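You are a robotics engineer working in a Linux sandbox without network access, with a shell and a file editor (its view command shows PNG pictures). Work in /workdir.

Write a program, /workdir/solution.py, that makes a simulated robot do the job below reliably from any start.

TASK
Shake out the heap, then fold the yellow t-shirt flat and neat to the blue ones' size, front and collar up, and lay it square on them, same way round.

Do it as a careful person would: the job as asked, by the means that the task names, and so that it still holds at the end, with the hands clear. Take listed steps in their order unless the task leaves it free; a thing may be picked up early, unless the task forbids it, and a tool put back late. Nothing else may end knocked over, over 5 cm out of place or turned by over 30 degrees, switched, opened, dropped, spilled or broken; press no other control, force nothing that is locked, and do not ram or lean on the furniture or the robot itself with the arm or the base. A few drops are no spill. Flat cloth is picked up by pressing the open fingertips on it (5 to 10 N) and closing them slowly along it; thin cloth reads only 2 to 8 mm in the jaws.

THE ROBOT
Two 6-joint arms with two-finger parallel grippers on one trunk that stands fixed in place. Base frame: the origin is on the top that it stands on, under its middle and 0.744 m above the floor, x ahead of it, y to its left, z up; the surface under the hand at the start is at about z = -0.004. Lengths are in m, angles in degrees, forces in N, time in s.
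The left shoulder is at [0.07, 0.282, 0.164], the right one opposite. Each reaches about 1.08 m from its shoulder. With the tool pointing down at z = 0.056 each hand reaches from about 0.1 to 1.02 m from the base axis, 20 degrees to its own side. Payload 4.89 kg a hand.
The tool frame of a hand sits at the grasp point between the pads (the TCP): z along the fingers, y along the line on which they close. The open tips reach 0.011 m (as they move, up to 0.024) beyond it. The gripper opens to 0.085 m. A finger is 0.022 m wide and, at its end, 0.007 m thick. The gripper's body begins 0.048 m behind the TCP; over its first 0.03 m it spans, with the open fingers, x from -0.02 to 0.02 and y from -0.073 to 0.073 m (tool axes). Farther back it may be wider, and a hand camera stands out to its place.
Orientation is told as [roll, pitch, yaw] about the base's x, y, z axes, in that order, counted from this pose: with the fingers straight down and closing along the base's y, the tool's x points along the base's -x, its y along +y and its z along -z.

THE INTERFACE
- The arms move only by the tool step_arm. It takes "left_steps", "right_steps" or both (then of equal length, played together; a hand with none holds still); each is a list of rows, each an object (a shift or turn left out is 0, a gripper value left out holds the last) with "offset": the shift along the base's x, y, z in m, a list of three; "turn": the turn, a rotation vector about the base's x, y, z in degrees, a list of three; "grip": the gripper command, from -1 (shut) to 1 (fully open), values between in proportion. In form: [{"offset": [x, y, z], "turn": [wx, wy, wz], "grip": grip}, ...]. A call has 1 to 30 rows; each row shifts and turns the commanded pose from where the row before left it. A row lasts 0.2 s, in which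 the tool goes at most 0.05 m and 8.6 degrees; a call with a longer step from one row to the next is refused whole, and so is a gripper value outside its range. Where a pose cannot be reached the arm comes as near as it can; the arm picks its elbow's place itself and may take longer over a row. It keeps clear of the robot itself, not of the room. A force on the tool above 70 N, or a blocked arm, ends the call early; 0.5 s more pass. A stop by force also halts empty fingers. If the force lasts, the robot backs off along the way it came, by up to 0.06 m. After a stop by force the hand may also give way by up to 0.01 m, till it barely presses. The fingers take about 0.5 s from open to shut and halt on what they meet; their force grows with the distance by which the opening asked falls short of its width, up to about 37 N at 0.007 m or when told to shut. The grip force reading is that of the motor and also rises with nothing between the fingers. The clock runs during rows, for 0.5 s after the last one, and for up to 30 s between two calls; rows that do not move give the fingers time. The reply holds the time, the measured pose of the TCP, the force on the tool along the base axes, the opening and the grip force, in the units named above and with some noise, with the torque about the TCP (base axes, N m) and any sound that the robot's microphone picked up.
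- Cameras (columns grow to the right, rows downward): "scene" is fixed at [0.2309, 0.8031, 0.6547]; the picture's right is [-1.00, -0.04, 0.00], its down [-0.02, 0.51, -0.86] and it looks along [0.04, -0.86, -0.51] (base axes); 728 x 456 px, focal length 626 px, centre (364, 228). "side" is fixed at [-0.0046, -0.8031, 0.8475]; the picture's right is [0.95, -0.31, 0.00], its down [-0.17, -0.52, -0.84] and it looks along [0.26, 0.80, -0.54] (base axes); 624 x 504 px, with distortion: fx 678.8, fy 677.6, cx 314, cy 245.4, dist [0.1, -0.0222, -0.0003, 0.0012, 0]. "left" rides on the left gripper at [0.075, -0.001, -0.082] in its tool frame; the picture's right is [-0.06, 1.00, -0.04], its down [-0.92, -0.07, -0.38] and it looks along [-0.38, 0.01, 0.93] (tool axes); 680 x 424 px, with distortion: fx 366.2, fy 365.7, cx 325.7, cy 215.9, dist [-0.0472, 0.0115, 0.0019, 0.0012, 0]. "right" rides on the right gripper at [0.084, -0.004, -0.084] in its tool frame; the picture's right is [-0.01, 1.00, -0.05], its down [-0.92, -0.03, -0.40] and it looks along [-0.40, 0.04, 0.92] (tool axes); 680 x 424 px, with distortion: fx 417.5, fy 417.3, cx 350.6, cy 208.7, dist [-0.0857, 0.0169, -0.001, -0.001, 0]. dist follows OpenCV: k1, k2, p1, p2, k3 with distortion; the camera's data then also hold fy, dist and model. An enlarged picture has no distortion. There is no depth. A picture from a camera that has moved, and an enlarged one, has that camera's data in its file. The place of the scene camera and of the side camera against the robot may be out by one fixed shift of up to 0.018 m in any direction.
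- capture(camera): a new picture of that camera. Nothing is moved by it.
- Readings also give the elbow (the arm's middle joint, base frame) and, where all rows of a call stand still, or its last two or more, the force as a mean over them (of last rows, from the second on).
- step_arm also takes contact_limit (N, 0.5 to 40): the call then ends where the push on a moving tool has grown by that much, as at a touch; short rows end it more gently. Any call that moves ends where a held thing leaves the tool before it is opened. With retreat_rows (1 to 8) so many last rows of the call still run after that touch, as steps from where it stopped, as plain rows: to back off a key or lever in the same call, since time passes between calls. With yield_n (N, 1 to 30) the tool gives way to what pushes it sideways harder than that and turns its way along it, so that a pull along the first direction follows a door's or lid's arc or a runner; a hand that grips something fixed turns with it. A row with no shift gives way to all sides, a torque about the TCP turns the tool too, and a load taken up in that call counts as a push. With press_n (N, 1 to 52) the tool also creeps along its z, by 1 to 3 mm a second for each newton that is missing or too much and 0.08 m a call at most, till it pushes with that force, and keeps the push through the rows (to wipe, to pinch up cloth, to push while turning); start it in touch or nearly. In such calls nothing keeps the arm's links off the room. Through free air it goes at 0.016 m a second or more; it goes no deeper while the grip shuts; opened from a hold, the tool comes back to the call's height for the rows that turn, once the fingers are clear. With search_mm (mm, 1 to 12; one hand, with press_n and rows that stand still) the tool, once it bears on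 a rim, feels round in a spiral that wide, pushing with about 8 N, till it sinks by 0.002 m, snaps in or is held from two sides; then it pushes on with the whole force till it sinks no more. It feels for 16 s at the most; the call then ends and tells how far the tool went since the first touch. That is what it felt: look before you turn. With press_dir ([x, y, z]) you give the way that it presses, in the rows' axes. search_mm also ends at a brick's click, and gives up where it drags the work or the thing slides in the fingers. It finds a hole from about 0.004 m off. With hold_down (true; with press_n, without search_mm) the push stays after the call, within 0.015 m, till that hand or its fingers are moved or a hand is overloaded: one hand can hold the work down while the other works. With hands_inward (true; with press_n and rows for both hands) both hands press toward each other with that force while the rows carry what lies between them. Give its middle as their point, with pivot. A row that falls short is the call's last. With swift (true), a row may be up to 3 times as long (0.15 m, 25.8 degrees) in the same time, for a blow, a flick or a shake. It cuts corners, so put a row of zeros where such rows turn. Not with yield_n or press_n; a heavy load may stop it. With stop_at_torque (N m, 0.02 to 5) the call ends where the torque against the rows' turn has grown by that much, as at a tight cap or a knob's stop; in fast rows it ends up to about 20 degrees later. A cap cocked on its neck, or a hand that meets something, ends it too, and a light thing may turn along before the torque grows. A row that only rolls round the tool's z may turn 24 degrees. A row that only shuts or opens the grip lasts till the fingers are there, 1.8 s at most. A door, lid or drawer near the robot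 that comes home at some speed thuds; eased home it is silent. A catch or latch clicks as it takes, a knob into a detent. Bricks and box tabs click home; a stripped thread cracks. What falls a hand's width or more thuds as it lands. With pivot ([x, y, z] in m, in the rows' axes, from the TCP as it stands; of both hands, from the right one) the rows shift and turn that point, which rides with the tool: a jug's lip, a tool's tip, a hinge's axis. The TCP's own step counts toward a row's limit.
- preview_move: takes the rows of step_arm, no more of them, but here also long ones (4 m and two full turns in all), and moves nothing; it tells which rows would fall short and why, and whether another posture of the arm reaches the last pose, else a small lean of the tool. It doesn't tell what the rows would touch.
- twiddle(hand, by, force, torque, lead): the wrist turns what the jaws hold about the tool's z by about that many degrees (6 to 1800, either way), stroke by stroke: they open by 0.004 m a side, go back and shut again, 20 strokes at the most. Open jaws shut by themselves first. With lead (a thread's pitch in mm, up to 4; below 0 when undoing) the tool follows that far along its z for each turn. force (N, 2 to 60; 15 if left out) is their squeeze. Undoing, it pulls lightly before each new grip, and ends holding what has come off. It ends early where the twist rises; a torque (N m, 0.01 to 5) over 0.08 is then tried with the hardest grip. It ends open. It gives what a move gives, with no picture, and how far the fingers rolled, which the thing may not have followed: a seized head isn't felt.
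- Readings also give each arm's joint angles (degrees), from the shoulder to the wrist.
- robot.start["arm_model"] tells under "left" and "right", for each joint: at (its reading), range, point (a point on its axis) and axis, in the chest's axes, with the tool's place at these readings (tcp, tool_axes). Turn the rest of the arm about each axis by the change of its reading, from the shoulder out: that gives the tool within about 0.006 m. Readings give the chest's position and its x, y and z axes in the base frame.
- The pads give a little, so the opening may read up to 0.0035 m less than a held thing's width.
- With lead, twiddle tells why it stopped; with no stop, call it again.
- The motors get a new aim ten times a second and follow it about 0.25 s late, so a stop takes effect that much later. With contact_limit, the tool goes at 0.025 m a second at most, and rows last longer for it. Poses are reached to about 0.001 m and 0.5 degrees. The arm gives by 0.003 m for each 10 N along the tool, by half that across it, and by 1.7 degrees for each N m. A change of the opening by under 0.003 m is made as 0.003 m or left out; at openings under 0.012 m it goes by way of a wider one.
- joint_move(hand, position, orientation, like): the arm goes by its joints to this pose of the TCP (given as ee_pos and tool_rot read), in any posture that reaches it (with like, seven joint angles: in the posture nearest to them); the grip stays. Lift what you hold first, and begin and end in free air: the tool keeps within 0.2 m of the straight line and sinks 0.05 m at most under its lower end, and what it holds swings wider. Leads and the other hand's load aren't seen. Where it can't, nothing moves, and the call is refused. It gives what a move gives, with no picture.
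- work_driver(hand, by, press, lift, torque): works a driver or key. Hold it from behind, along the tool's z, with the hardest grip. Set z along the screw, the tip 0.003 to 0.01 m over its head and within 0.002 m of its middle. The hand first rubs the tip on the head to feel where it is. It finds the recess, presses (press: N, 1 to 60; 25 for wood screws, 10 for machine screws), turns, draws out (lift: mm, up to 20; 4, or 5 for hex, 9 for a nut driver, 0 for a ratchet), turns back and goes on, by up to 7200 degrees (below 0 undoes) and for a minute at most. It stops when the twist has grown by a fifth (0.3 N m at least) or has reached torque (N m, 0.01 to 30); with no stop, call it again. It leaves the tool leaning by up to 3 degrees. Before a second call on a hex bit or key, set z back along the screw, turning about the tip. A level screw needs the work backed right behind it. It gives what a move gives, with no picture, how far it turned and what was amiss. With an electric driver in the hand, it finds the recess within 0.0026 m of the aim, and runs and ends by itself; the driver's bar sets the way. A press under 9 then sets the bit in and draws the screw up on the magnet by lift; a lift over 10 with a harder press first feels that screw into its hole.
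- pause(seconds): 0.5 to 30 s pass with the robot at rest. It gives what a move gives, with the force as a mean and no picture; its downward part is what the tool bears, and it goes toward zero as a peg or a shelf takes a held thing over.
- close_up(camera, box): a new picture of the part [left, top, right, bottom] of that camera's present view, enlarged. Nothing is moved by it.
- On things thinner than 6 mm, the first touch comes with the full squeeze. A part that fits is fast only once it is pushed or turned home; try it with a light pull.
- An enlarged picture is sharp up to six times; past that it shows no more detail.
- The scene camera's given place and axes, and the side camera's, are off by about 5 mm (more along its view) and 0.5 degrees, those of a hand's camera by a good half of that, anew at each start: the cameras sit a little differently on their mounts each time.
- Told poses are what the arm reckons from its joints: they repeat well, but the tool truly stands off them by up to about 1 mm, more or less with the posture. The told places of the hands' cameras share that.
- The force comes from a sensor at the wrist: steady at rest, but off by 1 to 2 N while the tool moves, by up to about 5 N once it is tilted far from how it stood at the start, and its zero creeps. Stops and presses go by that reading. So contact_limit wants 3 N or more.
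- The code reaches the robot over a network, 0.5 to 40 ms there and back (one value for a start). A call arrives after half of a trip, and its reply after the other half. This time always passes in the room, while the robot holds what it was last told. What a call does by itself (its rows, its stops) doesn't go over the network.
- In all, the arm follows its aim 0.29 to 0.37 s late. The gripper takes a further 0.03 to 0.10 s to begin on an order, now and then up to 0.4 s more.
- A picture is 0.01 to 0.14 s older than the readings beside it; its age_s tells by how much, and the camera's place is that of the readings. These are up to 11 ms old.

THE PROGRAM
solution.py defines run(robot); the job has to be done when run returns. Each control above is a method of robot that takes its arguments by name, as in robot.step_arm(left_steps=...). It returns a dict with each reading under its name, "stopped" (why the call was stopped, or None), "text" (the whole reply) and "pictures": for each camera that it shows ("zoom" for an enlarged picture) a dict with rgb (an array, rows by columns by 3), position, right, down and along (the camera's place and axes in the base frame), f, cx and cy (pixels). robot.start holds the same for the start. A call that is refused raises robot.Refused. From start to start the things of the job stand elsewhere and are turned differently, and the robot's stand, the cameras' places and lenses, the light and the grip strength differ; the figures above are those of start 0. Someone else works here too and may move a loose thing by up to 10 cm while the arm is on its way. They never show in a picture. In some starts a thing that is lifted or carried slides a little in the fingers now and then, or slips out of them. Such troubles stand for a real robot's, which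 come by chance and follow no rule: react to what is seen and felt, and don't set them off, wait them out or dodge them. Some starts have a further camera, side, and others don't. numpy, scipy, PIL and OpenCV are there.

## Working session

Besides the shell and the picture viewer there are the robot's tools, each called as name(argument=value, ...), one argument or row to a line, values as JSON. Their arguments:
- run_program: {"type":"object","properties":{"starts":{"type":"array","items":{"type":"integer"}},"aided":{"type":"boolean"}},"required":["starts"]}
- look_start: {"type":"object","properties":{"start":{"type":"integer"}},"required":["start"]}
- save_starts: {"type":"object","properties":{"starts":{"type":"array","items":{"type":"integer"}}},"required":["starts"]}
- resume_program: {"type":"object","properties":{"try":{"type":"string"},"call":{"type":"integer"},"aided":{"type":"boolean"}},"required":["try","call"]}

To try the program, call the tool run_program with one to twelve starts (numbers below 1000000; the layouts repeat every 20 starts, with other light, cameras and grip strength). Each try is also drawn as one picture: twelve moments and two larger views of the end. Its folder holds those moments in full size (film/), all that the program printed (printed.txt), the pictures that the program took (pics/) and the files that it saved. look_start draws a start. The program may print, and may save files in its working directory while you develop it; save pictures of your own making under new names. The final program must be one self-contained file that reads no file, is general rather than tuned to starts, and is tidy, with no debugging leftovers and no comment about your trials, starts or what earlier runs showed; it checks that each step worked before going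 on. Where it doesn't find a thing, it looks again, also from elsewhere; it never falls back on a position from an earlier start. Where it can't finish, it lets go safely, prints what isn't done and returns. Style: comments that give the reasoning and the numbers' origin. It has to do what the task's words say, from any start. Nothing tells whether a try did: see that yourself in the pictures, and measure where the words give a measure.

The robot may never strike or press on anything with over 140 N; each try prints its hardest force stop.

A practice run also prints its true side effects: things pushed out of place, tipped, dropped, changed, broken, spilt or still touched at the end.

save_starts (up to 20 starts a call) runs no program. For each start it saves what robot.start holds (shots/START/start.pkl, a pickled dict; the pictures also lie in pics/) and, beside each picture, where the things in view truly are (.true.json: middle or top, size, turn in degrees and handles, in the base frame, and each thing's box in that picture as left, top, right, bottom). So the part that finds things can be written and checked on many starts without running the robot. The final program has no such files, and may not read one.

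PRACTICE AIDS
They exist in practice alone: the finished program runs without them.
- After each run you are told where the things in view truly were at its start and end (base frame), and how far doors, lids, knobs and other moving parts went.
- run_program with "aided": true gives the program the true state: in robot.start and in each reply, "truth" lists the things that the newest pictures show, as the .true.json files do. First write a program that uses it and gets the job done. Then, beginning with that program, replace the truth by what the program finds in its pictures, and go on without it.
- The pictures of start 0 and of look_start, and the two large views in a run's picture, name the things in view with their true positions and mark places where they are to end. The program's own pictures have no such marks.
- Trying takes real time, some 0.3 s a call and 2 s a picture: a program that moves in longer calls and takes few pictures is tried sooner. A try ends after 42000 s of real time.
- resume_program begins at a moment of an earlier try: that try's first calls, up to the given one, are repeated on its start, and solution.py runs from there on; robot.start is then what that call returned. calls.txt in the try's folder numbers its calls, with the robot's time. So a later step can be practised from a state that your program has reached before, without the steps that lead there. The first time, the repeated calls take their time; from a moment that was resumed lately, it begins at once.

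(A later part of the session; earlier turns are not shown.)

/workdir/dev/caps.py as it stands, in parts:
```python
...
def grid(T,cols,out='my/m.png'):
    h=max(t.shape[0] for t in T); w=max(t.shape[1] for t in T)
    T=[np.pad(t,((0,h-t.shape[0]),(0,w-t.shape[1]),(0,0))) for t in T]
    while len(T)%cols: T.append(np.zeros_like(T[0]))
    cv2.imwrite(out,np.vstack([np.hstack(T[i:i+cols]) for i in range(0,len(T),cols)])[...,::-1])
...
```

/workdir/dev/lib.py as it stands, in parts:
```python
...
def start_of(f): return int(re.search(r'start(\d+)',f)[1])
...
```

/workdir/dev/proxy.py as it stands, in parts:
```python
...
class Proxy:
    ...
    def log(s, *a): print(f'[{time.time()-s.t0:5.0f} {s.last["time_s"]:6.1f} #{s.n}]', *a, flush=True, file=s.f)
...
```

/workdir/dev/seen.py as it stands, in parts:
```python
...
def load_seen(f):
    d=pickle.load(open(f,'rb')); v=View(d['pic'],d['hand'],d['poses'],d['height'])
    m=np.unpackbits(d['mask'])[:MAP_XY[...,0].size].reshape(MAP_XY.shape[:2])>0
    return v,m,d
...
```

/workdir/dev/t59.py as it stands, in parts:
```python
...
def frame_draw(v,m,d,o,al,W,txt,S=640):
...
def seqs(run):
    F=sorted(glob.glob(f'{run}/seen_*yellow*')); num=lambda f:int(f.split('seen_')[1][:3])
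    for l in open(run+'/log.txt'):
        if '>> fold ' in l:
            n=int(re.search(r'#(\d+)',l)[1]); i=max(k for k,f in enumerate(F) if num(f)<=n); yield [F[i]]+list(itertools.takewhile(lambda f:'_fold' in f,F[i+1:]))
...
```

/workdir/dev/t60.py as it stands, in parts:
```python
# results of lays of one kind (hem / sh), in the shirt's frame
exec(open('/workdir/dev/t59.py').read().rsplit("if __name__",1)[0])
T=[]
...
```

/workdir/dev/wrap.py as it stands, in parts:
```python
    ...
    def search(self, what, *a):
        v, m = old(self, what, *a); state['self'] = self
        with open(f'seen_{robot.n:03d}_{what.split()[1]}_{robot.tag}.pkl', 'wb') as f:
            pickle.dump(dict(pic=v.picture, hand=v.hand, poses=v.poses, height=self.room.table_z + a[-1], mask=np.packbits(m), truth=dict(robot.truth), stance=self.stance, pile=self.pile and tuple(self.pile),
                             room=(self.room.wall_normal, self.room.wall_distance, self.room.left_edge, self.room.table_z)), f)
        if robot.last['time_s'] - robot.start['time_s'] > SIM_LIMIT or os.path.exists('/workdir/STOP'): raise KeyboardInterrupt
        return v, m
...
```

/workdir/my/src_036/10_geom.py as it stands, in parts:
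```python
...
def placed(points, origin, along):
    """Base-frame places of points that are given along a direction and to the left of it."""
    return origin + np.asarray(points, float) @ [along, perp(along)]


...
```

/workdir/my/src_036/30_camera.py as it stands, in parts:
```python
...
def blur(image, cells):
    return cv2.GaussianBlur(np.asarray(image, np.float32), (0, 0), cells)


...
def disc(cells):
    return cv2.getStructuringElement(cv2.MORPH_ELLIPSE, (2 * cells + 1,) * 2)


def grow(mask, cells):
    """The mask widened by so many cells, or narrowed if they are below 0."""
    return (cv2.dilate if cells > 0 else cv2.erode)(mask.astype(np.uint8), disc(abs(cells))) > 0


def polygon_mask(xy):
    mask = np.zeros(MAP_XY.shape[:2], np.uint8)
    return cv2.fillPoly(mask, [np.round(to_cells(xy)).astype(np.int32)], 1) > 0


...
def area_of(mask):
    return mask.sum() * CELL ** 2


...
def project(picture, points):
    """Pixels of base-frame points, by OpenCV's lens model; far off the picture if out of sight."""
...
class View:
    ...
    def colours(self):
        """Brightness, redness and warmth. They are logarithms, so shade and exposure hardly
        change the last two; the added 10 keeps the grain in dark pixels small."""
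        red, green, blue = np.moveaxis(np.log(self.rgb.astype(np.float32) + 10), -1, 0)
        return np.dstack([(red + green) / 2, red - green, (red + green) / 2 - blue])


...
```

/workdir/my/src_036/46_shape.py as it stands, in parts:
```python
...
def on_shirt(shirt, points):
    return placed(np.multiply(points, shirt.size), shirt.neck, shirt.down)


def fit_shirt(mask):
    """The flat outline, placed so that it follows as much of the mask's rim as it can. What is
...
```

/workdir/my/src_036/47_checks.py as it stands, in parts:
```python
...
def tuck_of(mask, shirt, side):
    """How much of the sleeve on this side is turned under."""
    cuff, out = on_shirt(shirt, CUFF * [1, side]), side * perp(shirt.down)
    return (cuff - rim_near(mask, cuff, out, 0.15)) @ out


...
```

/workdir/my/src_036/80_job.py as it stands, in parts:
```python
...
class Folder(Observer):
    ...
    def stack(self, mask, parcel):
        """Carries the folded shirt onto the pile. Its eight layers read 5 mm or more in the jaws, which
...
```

View /workdir/my/m.png

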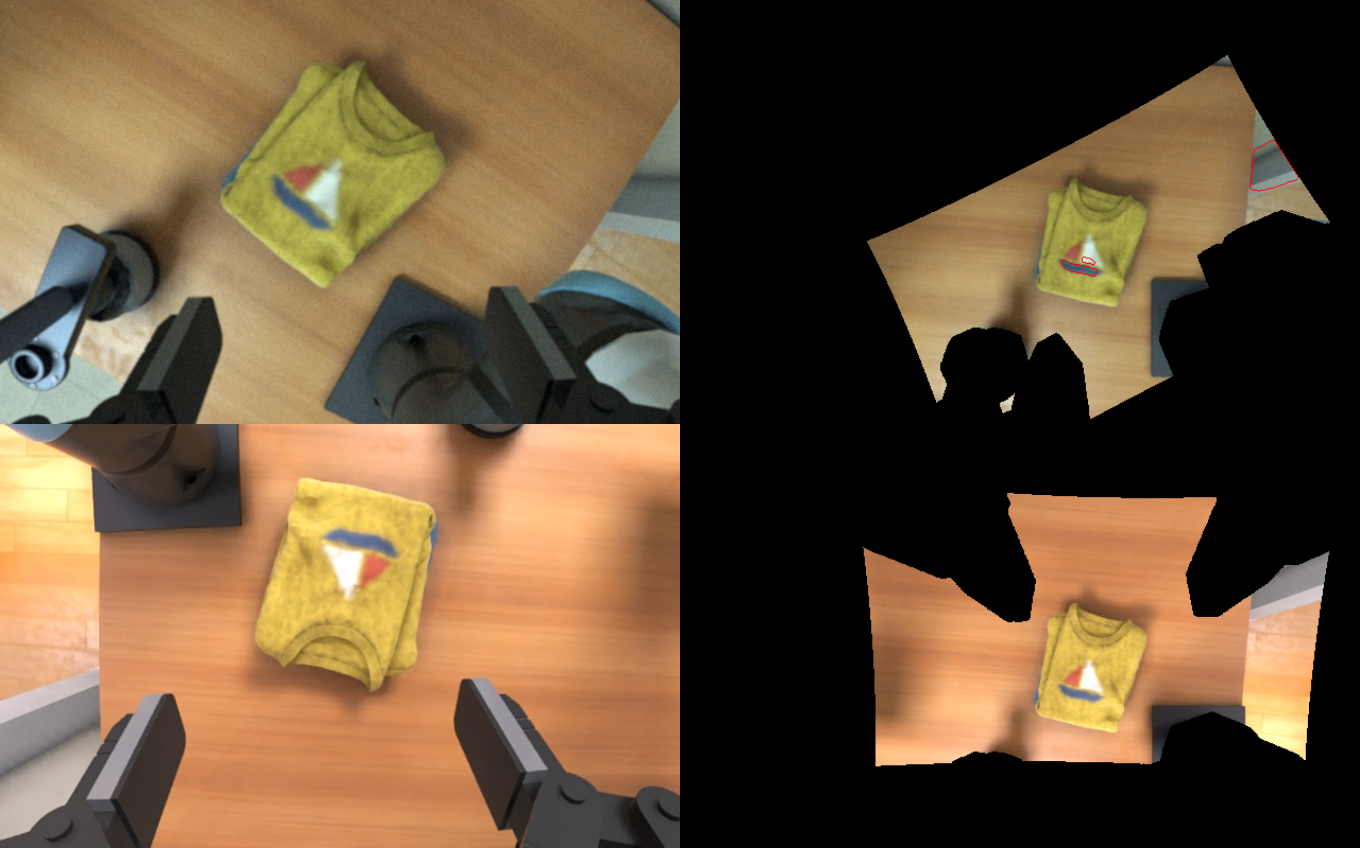

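```bash
cd /workdir && cat dev/t55.py dev/t59.py dev/t61.py dev/ed.py; ls runs | sed 's/_start.*//' | uniq -c | tr '\n' ' '
```

```text
# accepted lays and their strips
exec(open('/workdir/dev/seen.py').read().split("if __name__")[0])
T=[]
for run in sorted(sys.argv[1:]):
    txt=open(run+'/log.txt').read().split('\n')
    for i,l in enumerate(txt):
        if '>> fold ' not in l: continue
        n=int(re.search(r'#(\d+)',l)[1]); F=sorted(glob.glob(f'{run}/seen_*yellow*')); f=[f for f in F if int(f.split('seen_')[1][:3])<=n][-1]
        v,m,d=load_seen(f); s=fit_shirt(m); body=np.abs(RIM[:,1])<HEM[1]+0.001; across=(outline(m)-s.neck)@perp(s.down)
        seamless=polygon_mask(on_shirt(s,[[0.03,-0.11],[0.03,0.11],[0.39,0.11],[0.39,-0.11]]))
        res=[x for x in txt[i:] if 'folded_square' in x][:1]
        print(f[5:17],n,f'area {area_of(m):.3f} m {s.matched.sum():3d} size {s.size:.3f} body {s.matched[body].mean():.2f} gap {1000*np.abs(s.gaps[body]).max():3.0f} sleeves {1000*across.max():.0f} {-1000*across.min():.0f} tuck {1000*tuck_of(m,s,1):.0f} {1000*tuck_of(m,s,-1):.0f} crease {1e4*crease_area(v,m&seamless,0.2):4.1f} all {1e4*crease_area(v,m,0.2):4.1f} {1e4*crease_area(v,m,0.35):4.1f} W {d["pile"][3]:.3f}',res[0].split('folded_square')[1][-32:] if res else '')
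        T.append(draw(f,0.29,0.72,vd=(v,m,d)))
        if res:
            k=int(re.search(r'#(\d+)',res[0])[1]); T.append(draw([f for f in F if int(f.split('seen_')[1][:3])<=k][-1],0.29,0.72,False))
        else: T.append(T[-1]*0)
grid(T,8)
# the last fold sequence of each run, in the flat shirt's frame
exec(open('/workdir/dev/seen.py').read().split("if __name__")[0])
def frame_draw(v,m,d,o,al,W,txt,S=640):
    xs=np.arange(-0.05,0.47,1/S); ys=np.arange(-0.27,0.27,1/S)
    xy=placed(np.stack(np.meshgrid(xs,ys,indexing='ij'),-1),o,al)
    im=cv2.remap(v.picture['rgb'],project(v.picture,np.dstack([xy,np.full(xy.shape[:2],d['height'])])).astype(np.float32),None,cv2.INTER_CUBIC)
    im=np.clip(im*(150/np.median(im[...,1])),0,255).astype(np.uint8)
    A=np.array([al,perp(al)]).T; px=lambda p: np.round((((np.asarray(p)[...,:2]-o)@A-[xs[0],ys[0]])*S)[...,::-1]).astype(np.int32)
    cv2.polylines(im,[px(placed([[0,W/2],[0.43,W/2],[0.43,-W/2],[0,-W/2]],o,al))],True,(0,0,255))
    t=d['truth'].get('shirt')
    if t:
        for p,col in zip(t['own_corners']+[t['neck']],[(255,0,0),(255,0,255),(0,200,0),(0,255,255),(0,0,255)]): cv2.circle(im,tuple(map(int,px(p))),4,col,1)
    cv2.putText(im,txt,(3,12),0,0.45,(255,255,255),1); return im
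def seqs(run):
    F=sorted(glob.glob(f'{run}/seen_*yellow*')); num=lambda f:int(f.split('seen_')[1][:3])
    for l in open(run+'/log.txt'):
        if '>> fold ' in l:
            n=int(re.search(r'#(\d+)',l)[1]); i=max(k for k,f in enumerate(F) if num(f)<=n); yield [F[i]]+list(itertools.takewhile(lambda f:'_fold' in f,F[i+1:]))
if __name__=='__main__':
  T=[]
  for run in sys.argv[1:]:
    for S in seqs(run):
        if len(S)<3: continue
        v,m,d=load_seen(S[0]); s=fit_shirt(m)
        for k,f in enumerate(S[:3]+S[-1:]):
            im=frame_draw(*load_seen(f),s.neck,s.down,d['pile'][3],''); im=np.ascontiguousarray(im[:,80:-80] if k>1 else im); cv2.putText(im,re.sub(r'.*start|seen_|_yellow.*','',f),(3,12),0,0.45,(255,255,255),1); T.append(im)
  R=[np.hstack(T[i:i+4]) for i in range(0,len(T),4)]; grid(R,2)
# height maps of the finished shirt by plane sweep over all views after stacking
exec(open('/workdir/dev/seen.py').read().split("if __name__")[0])
def heights(pics,o,al,zs,R=(0.14,0.12)):
    xs=np.arange(R[0],-R[0],-0.001); ys=np.arange(R[1],-R[1],-0.001); xy=placed(np.stack(np.meshgrid(xs,ys,indexing='ij'),-1),o,al); C=[]
    G=[np.log(p['rgb'].astype(np.float32).mean(-1)+10) for p in pics]
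    for z in zs:
        I=[cv2.remap(g,project(p,np.dstack([xy,np.full(xy.shape[:2],z)])).astype(np.float32),None,cv2.INTER_LINEAR) for g,p in zip(G,pics)]
        I=[blur(i,1.2)-blur(i,5) for i in I]; I=[i/np.sqrt(blur(i*i,6)+1e-5) for i in I]
        C.append(sum(blur(a*b,6) for a,b in itertools.combinations(I,2)))
    return ndimage.median_filter(zs[np.argmax(C,0)],7),xy
def show(h,xy,pic,m,z0,txt):
    im=cv2.remap(pic['rgb'],project(pic,np.dstack([xy,np.full(h.shape,z0+0.02)])).astype(np.float32),None,cv2.INTER_LINEAR)
    k=sample(np.float32(grow(m,-2)),xy)>0.5; c=cv2.applyColorMap(np.uint8(np.clip((h-z0)/0.04,0,1)*255),cv2.COLORMAP_TURBO)[...,::-1]*k[...,None]
    cv2.putText(im,txt,(3,12),0,0.45,(255,255,255),1); k=sample(np.float32(grow(m,-7)),xy)>0.5
    print(txt,'pct 5/50/95',np.round(1000*np.percentile(h[k]-z0,[5,50,95])),'std',round(1000*h[k].std(),1)); return np.hstack([im,c])
if __name__=='__main__':
    T=[]
    for run in sys.argv[1:]:
        F=[f for f in sorted(glob.glob(f'{run}/seen_*yellow_stack*')) if pickle.load(open(f,'rb'))['height']>0.03]
        if not F: continue
        v,m,d=load_seen(F[-1]); P=Parcel(*d['pile']); z0=d['room'][3]+0.038
        pics=[pickle.load(open(f,'rb'))['pic'] for f in sorted(glob.glob(f'{run}/cap_*ster.pkl'))] or [pickle.load(open(f,'rb'))['pic'] for f in F[-2:]]
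        if len(pics)<2: continue
        h,xy=heights(pics,P.middle,P.up,z0+np.arange(-0.01,0.05,0.001)); T.append(show(h,xy,d['pic'],m,z0,run[-3:]))
    grid(T,4)
def sub(path, old, new, count=1):
    s=open(path).read(); assert old in s, (path, old); open(path,'w').write(s.replace(old,new,count))
def between(path, first, last, new):
    s=open(path).read(); a=s.index(first); b=s.index(last,a+1) if last else len(s); open(path,'w').write(s[:a]+new+s[b:])
      1 002       1 003       4 004      12 005      12 006       1 007       1 008       1 009       1 010       1 011       1 012       1 013      12 014      12 015       1 016       1 017       1 018       1 019       1 020       1 021       1 022      12 023       1 024       1 025       1 026       1 027       1 028       1 029      12 030      12 031       1 032       1 033       1 034       1 035      12 036 
```

```bash
cd /workdir && cat > dev/t63.py <<'EOF'
# sleeves of accepted lays
exec(open('/workdir/dev/t59.py').read().split("if __name__=='__main__':\n  T")[0])
T=[]
for run in sys.argv[1:]:
    for S in seqs(run):
        v,m,d=load_seen(S[0]); s=fit_shirt(m)
        for side in (1,-1):
            tk=tuck_of(m,s,side)
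            xs=np.arange(-0.01,0.23,1/800); ys=side*np.arange(0.07,0.27,1/800)
            xy=placed(np.stack(np.meshgrid(xs,ys,indexing='ij'),-1),s.neck,s.down)
            im=cv2.remap(v.picture['rgb'],project(v.picture,np.dstack([xy,np.full(xy.shape[:2],d['height'])])).astype(np.float32),None,cv2.INTER_CUBIC)
            im=np.clip(im*(150/np.median(im[...,1])),0,255).astype(np.uint8)
            sl=m&polygon_mask(on_shirt(s,np.array([[0.0,0.1],[0.0,0.26],[0.21,0.26],[0.21,0.1]])*[1,side]))
            sh=cv2.morphologyEx(blur(v.colours()[...,0],1.0),cv2.MORPH_BLACKHAT,disc(6)); k=sl&grow(m,-4)
            cv2.putText(im,f"{start_of(run)} {side} t{1000*tk:.0f}",(3,12),0,0.45,(255,255,255),1)
            cv2.putText(im,f"{1e4*area_of((sh>0.2)&k):.1f} {1e4*area_of((sh>0.3)&k):.1f} {1e4*area_of((sh>0.4)&k):.1f}",(3,186),0,0.45,(255,255,255),1); T.append(im)
grid(T,10)
EOF
python3 dev/t63.py runs/036_* runs/031_*
```

```text
(no output)
```

View /workdir/my/m.png

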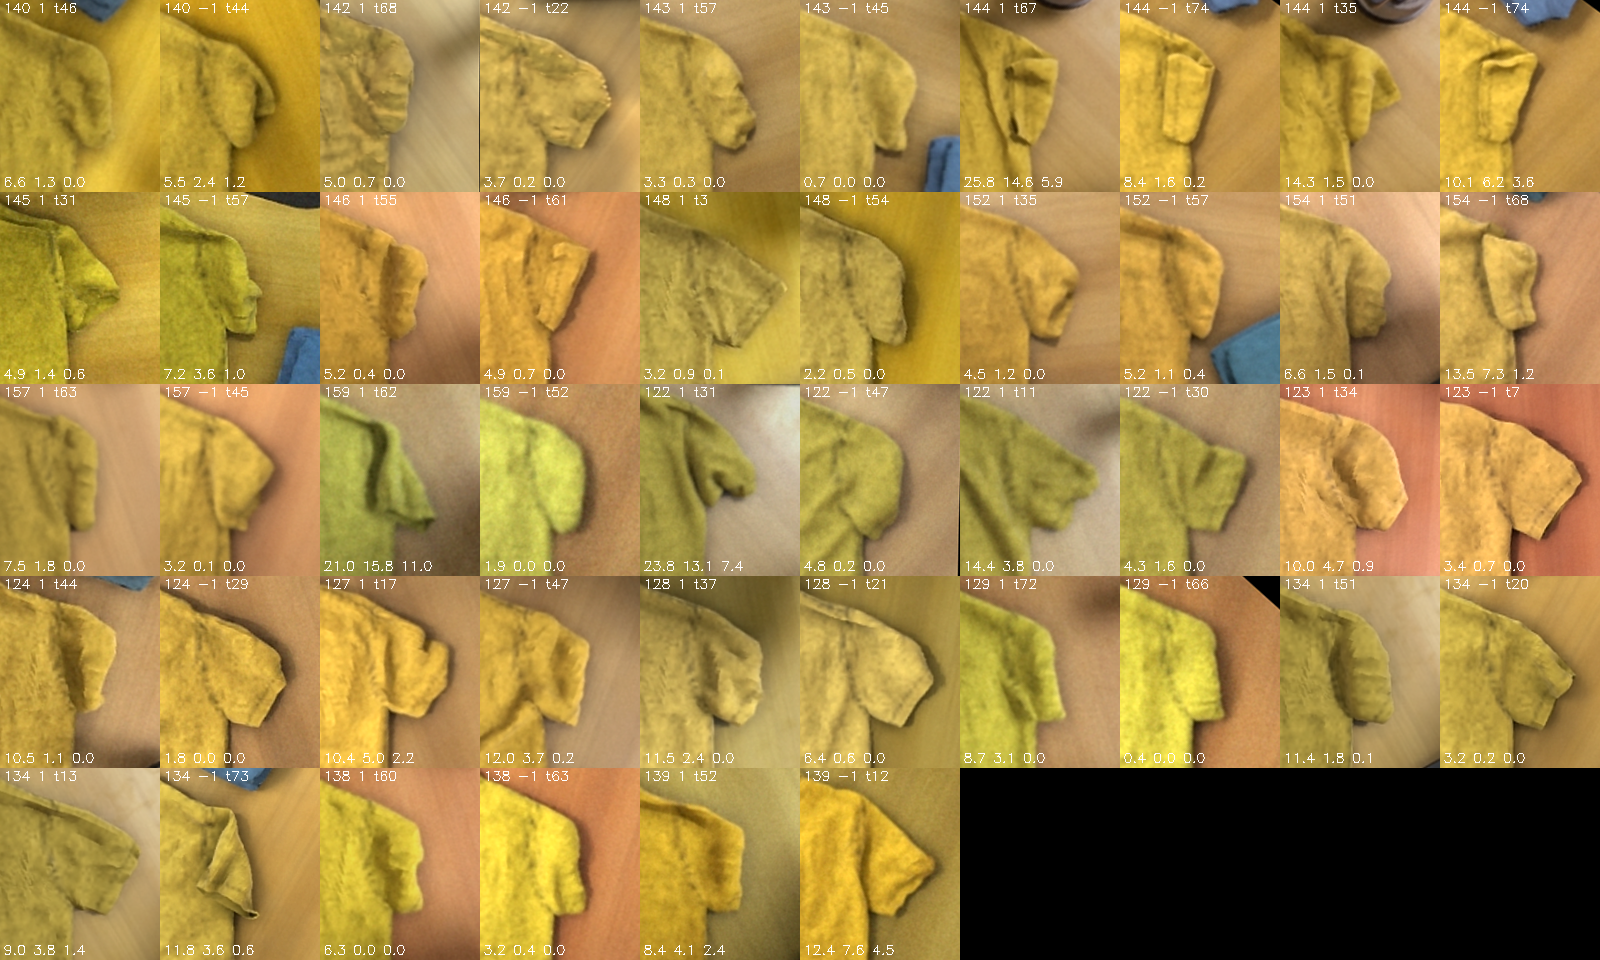

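```bash
cd /workdir && cat > dev/t64.py <<'EOF'
# the upper half: flat, after one side, after both
exec(open('/workdir/dev/t59.py').read().split("if __name__=='__main__':\n  T")[0])
T=[]
for run in sys.argv[1:]:
    for S in seqs(run):
        if len(S)<3: continue
        v,m,d=load_seen(S[0]); s=fit_shirt(m); A=[(f,area_of(load_seen(f)[1])) for f in S]; a0=A[0][1]
        pick=[S[0]]+[f for f,a in A if 0.088<a<a0-0.015][:1]+[f for f,a in A if 0.055<a<0.088][:1]; row=[]
        if len(pick)<3: continue
        for k,f in enumerate(pick):
            im=frame_draw(*load_seen(f),s.neck,s.down,d['pile'][3],str(start_of(run)),760)[10:230]; row.append(im[:,(12,30,110)[k]:-(12,30,110)[k]])
        im=np.ascontiguousarray(np.hstack(row)); cv2.putText(im,str(start_of(run)),(3,12),0,0.45,(255,255,255),1); T.append(im)
grid(T,2)
EOF
python3 dev/t64.py runs/036_*
```

```text
(no output)
```

View /workdir/my/m.png

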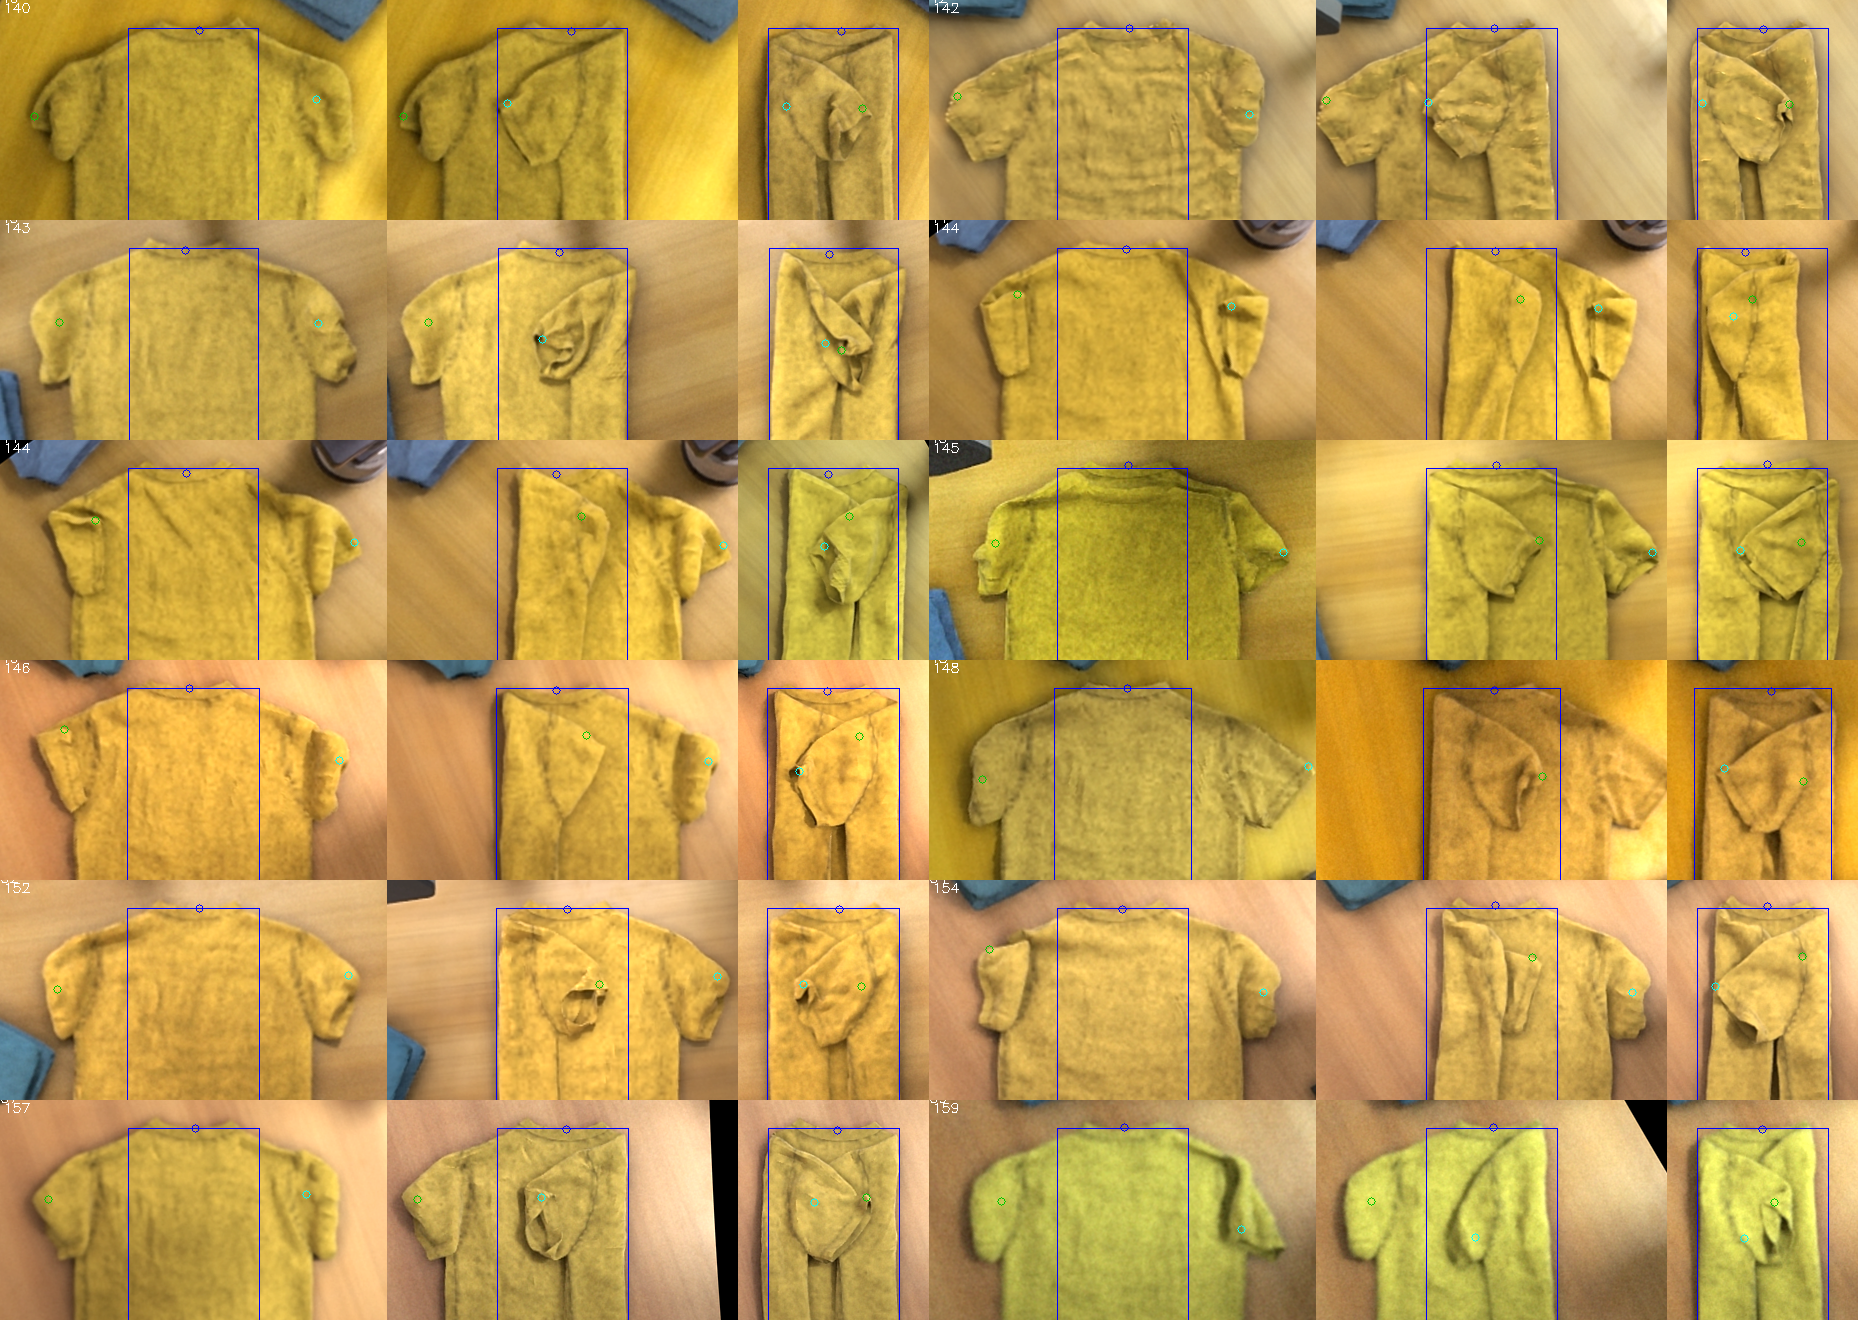

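```bash
cd /workdir && cat > dev/t65.py <<'EOF'
import glob,re,sys
for run in sorted(sys.argv[1:]):
    try: L=open(run+'/log.txt').read().split('\n')
    except: continue
    out=[]; prev=None
    for l in L:
        if '>> fold ' in l: out.append('| %s:'%prev)
        m=re.search(r'cap \w+ (\w+) \[\[.*\] ([\d.]+) ([\d.-]+)$',l)
        if m:
            s=f'{m[2]}/{1000*float(m[3]):.0f}'
            if m[1].startswith('fold') and s!=prev: out.append(s)
            prev=s
    if out: print(run[5:],*out,' end',prev)
EOF
python3 dev/t65.py runs/014* runs/015* runs/023* runs/030* runs/031* runs/036*; ls my | head -50; grep -l cuff_track my/src_*/* | head; python3 - <<'EOF'
import pickle,glob
d=pickle.load(open(sorted(glob.glob('/workdir/runs/036_start140/cap_*obl.pkl'))[-1],'rb'))
for t in d['truth']: print(t)
EOF
```

```text
014_start60 0.71/26 0.5/35  end 0.5/35
014_start64 0.73/26 0.52/24 0.27/47  end 0.27/47
014_start66 0.74/30  end 0.74/30
014_start68 0.71/21 0.51/37 0.26/31  end 0.26/31
014_start78 0.71/30 0.53/30 0.27/30  end 0.28/76
023_start80 | 0.88/26: 0.68/26 0.5/35 0.25/37 | 0.89/28: 0.69/24 0.49/30 0.25/33  end 0.26/75
023_start81 | 0.88/29: 0.67/31 | 0.93/27: 0.71/27 0.5/37 0.27/37  end 0.89/41
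023_start82 | 0.89/35: 0.7/40 0.49/39 0.49/35 0.25/43 | 0.91/28: 0.7/43 0.49/50 0.25/37  end 0.27/77
023_start83 | 0.96/19: 0.74/24 0.5/29 0.26/40 | 0.91/29: 0.69/26 0.49/39 0.26/31  end 0.32/61
023_start84 | 0.89/21: 0.69/32 0.49/31 0.48/31  end 0.82/31
023_start87 | 0.89/25: 0.69/25 0.49/34 0.26/37  end 0.27/81
023_start88 | 0.88/28: 0.69/28 0.53/27  end 0.93/16
023_start89 | 0.94/20: 0.72/39 0.51/34 0.26/32 | 0.94/22: 0.72/19 0.51/28 0.27/30  end 0.27/67
023_start92 | 0.93/29: 0.68/30 0.68/28 0.49/52 0.26/36  end 0.24/80
023_start94 | 0.91/19: 0.72/26 0.49/40 0.25/33  end 0.26/72
023_start96 | 0.92/30: 0.7/41 0.48/39 0.25/39  end 0.25/72
023_start99 | 0.89/22: 0.66/23 0.48/29 0.24/39  end 0.24/74
030_start101 | 0.9/43: 0.68/27 0.48/26 0.25/36  end 0.27/68
030_start103 | 0.83/22: 0.69/27 0.53/29  end 0.59/23
030_start104 | 0.92/18: 0.7/17 0.49/25 0.48/24 0.25/30  end 0.27/72
030_start105 | 0.9/28: 0.68/28 0.44/30 0.23/41  end 0.24/75
030_start106 | 0.94/24: 0.72/38 0.52/35 0.26/37  end 0.27/74
030_start108 | 0.92/29: 0.68/26 0.48/36 0.24/32  end 0.26/68
030_start110 | 0.91/31: 0.68/30 0.49/40 0.25/42  end 0.26/76
030_start111 | 0.87/21: 0.67/35 0.48/34 0.25/32  end 0.27/70
030_start112 | 0.91/25: 0.7/35 0.5/36 0.27/34  end 0.27/72
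030_start113 | 0.9/23: 0.69/26 0.5/26  end 0.45/30
030_start115 | 0.89/28: 0.69/28 0.5/25 0.25/38  end 0.27/73
030_start116 | 0.9/27: 0.65/29 0.4/27 | 0.94/18: 0.74/20 0.5/22 0.27/31  end 0.27/70
031_start122 | 0.87/26: 0.67/26 0.5/41 | 0.96/22: 0.73/30 0.48/30  end 0.48/30
031_start123 | 0.93/20: 0.69/28 0.47/26 0.25/36  end 0.26/68
031_start124 | 0.9/24: 0.69/32 0.46/28 0.24/33  end 0.28/62
031_start127 | 0.9/23: 0.69/23 0.47/24 0.24/36  end 0.27/66
031_start128 | 0.94/17: 0.69/19 0.48/32 0.47/32 0.25/28  end 0.26/63
031_start129 | 0.92/26: 0.69/32 0.47/29 0.24/34  end 0.25/65
031_start134 | 0.95/24: 0.7/28 0.46/24 0.24/29 | 0.94/26: 0.66/23 0.43/23 0.22/38  end 0.23/74
031_start138 | 0.92/23: 0.7/24 0.47/26 0.47/25 0.25/29  end 0.25/69
031_start139 | 0.92/14: 0.69/27 0.47/26 0.24/32  end 0.25/67
036_start140 | 0.93/25: 0.69/24 0.48/35 0.25/34  end 0.26/68
036_start142 | 0.91/38: 0.69/32 0.47/31 0.24/40  end 0.26/70
036_start143 | 0.93/20: 0.7/22 0.46/39 0.24/41  end 0.26/69
036_start144 | 0.9/20: 0.63/21 0.39/32 | 0.9/18: 0.65/22 0.45/39 0.24/34  end 0.25/70
036_start145 | 0.89/29: 0.67/20 0.49/24 0.26/37  end 0.29/66
036_start146 | 0.91/30: 0.68/30 0.47/37 0.25/35  end 0.25/75
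036_start148 | 0.95/20: 0.72/23 0.48/22 0.48/20 0.24/32  end 0.27/62
036_start152 | 0.91/23: 0.7/24 0.48/27 0.25/29  end 0.29/70
036_start154 | 0.92/22: 0.67/25 0.46/38 0.24/35  end 0.24/70
036_start157 | 0.91/26: 0.69/25 0.49/30 0.25/32  end 0.26/71
036_start159 | 0.92/18: 0.68/15 0.46/23 0.25/29  end 0.26/63
m.png
m1.png
m2.png
ov_scene_0.png
ov_scene_1.png
ov_side_0.png
ov_side_1.png
places.pkl
route2.py
routes.pkl
seg_a.pkl
seg_b.pkl
seg_c.pkl
src_022
src_023
src_029
src_030
src_031
src_036
t20.txt
t20_before.txt
t49.txt
my/src_029/65_tracks.py
my/src_029/80_job.py
my/src_030/65_tracks.py
my/src_030/80_job.py
my/src_031/65_tracks.py
my/src_031/80_job.py
my/src_036/65_tracks.py
my/src_036/80_job.py
{'name': 'yellow t-shirt', 'centre': [0.299, -0.333, 0.046], 'corners': [[0.357, -0.449, 0.043], [0.43, -0.267, 0.032], [0.238, -0.226, 0.047], [0.187, -0.378, 0.047]], 'top_z': 0.068, 'own_corners': [[0.431, -0.308, 0.038], [0.383, -0.41, 0.041], [0.329, -0.296, 0.045], [0.299, -0.396, 0.049]], 'lies_open': 0.26, 'neck': [0.4, -0.36, 0.041]}
{'name': 'folded blue t-shirt', 'centre': [0.312, -0.338, 0.024], 'corners': [[0.368, -0.453, 0.03], [0.442, -0.312, 0.03], [0.225, -0.237, 0.026], [0.183, -0.372, 0.016]], 'top_z': 0.036}
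{'name': 'folded blue t-shirt', 'centre': [0.308, -0.33, 0.005], 'corners': [[0.359, -0.447, 0.012], [0.424, -0.277, -0.004], [0.225, -0.225, 0.009], [0.177, -0.36, 0.007]], 'top_z': 0.016}
```

```bash
cd /workdir && python3 dev/seen.py 6 0.33 0.9 runs/036_start141/seen_0{24,44,55,66,75,86,95}_y* runs/036_start141/seen_1*_y* runs/036_start141/seen_2*_y*; grep -v '^\[.*\]   [0-9]*r' runs/036_start141/log.txt | cut -c1-200 | tail -n +120 | grep -v cap
```

```text
[ 1758  314.2 #149] == spread_by_ends [-0.5, 0.866] cpu 1.6
[ 1772  318.4 #151] >> draw_out [-0.5, 0.866] 0.028
[ 1772  318.4 #151] == best_laying [[2.963, ['left'], '<(11, 2, 6)>'], [[[[0.188, 0.158], [0.601, -0.8], 0.028, 0.0]], [0.196, -0.027], [-0.259, -0.966]]] cpu 0.1
[ 1795  324.5 #154] == pinch True cpu 0.0
[ 1871  334.9 #158] == draw_out [-0.259, -0.966] cpu 0.2
[ 1874  338.0 #160] == ready_to_fold False cpu 0.0
[ 1874  338.0 #160] >> lay_flat [[0.108, 0.208], [0.994, -0.114], 0.974, '<(168,)>', '<(168,)>'] False True
[ 1920  338.0 #160] == best_laying [None, None] cpu 0.0
[ 1920  338.0 #160] == lay_flat None cpu 46.1
[ 1920  338.0 #160] >> lay_flat [[0.108, 0.208], [0.994, -0.114], 0.974, '<(168,)>', '<(168,)>'] False False
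[ 1922  338.0 #160] == best_laying [None, None] cpu 0.0
[ 1922  338.0 #160] == lay_flat None cpu 1.1
[ 1922  338.0 #160] >> draw_out [-0.259, -0.966] 0.028
[ 1922  338.0 #160] == best_laying [[0.731, ['left'], '<(11, 2, 6)>'], [[[[0.431, 0.379], [0.972, 0.234], 0.028, 0.0]], [0.196, -0.027], [-0.259, -0.966]]] cpu 0.1
[ 1969  374.6 #165] == pinch True cpu 0.0
[ 2025  384.2 #169] == draw_out [-0.259, -0.966] cpu 0.3
[ 2028  386.6 #171] >> spread_by_ends [-0.259, -0.966]
[ 2029  386.6 #171] == best_laying [None, None] cpu 1.5
[ 2029  386.6 #171] == spread_by_ends None cpu 1.6
[ 2029  386.6 #171] >> draw_out [-0.259, -0.966] 0.028
[ 2029  386.6 #171] == best_laying [[0.731, ['left'], '<(11, 2, 6)>'], [[[[0.391, 0.375], [0.814, 0.581], 0.028, 0.0]], [0.196, -0.027], [-0.259, -0.966]]] cpu 0.1
[ 2055  395.5 #176] == pinch True cpu 0.0
[ 2108  405.2 #180] == draw_out [-0.259, -0.966] cpu 0.2
[ 2110  407.6 #182] == ready_to_fold False cpu 0.0
[ 2110  407.6 #182] >> spread_by_ends [-0.259, -0.966]
[ 2112  407.6 #182] == best_laying [None, None] cpu 1.5
[ 2112  407.6 #182] == spread_by_ends None cpu 1.6
[ 2112  407.6 #182] >> draw_out [-0.259, -0.966] 0.028
[ 2112  407.6 #182] == best_laying [[0.731, ['left'], '<(11, 2, 6)>'], [[[[0.426, 0.384], [0.789, 0.614], 0.028, 0.0]], [0.196, -0.027], [-0.259, -0.966]]] cpu 0.0
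[ 2140  417.0 #187] == pinch True cpu 0.0
[ 2200  428.1 #191] == draw_out [-0.259, -0.966] cpu 0.2
[ 2202  430.4 #193] >> spread_by_ends [-0.259, -0.966]
[ 2204  430.4 #193] == best_laying [None, None] cpu 1.5
[ 2204  430.4 #193] == spread_by_ends None cpu 1.6
[ 2204  430.4 #193] >> draw_out [-0.259, -0.966] 0.028
[ 2204  430.4 #193] == best_laying [[0.731, ['left'], '<(11, 2, 6)>'], [[[[0.425, 0.374], [0.758, 0.652], 0.028, 0.0]], [0.196, -0.027], [-0.259, -0.966]]] cpu 0.1
[ 2226  439.3 #198] == pinch True cpu 0.0
[ 2278  448.8 #202] == draw_out [-0.259, -0.966] cpu 0.2
[ 2280  451.2 #204] >> spread_by_ends [-0.259, -0.966]
[ 2282  451.2 #204] == best_laying [None, None] cpu 1.6
[ 2282  451.2 #204] == spread_by_ends None cpu 1.7
[ 2282  451.2 #204] >> draw_out [-0.259, -0.966] 0.028
[ 2282  451.2 #204] == best_laying [[1.17, ['left'], '<(11, 2, 6)>'], [[[[0.317, 0.423], [0.161, 0.987], 0.028, 0.0]], [0.196, -0.027], [-0.259, -0.966]]] cpu 0.1
[ 2303  459.3 #208] == pinch True cpu 0.0
[ 2355  468.6 #212] == draw_out [-0.259, -0.966] cpu 0.2
[ 2358  470.9 #214] >> spread_by_ends [-0.259, -0.966]
[ 2359  470.9 #214] == best_laying [[32.096, ['left', 'right'], '<(11, 2, 6)>'], [[[[0.276, 0.436], [0.377, 0.926], 0.028, 0.0], [[0.202, -0.04], [0.102, -0.995], 0.028, 0.0]], [0.189, 0.337], [-0.5, 
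[ 2392  479.6 #219] == pinch True cpu 0.0
[ 2426  484.0 #221] == pull_taut 0.441 cpu 0.0
[ 2491  491.9 #225] == spread_by_ends [-0.5, 0.866] cpu 1.8
[ 2495  496.0 #227] TIME LIMIT
[ 2495  496.0 #227] END
```

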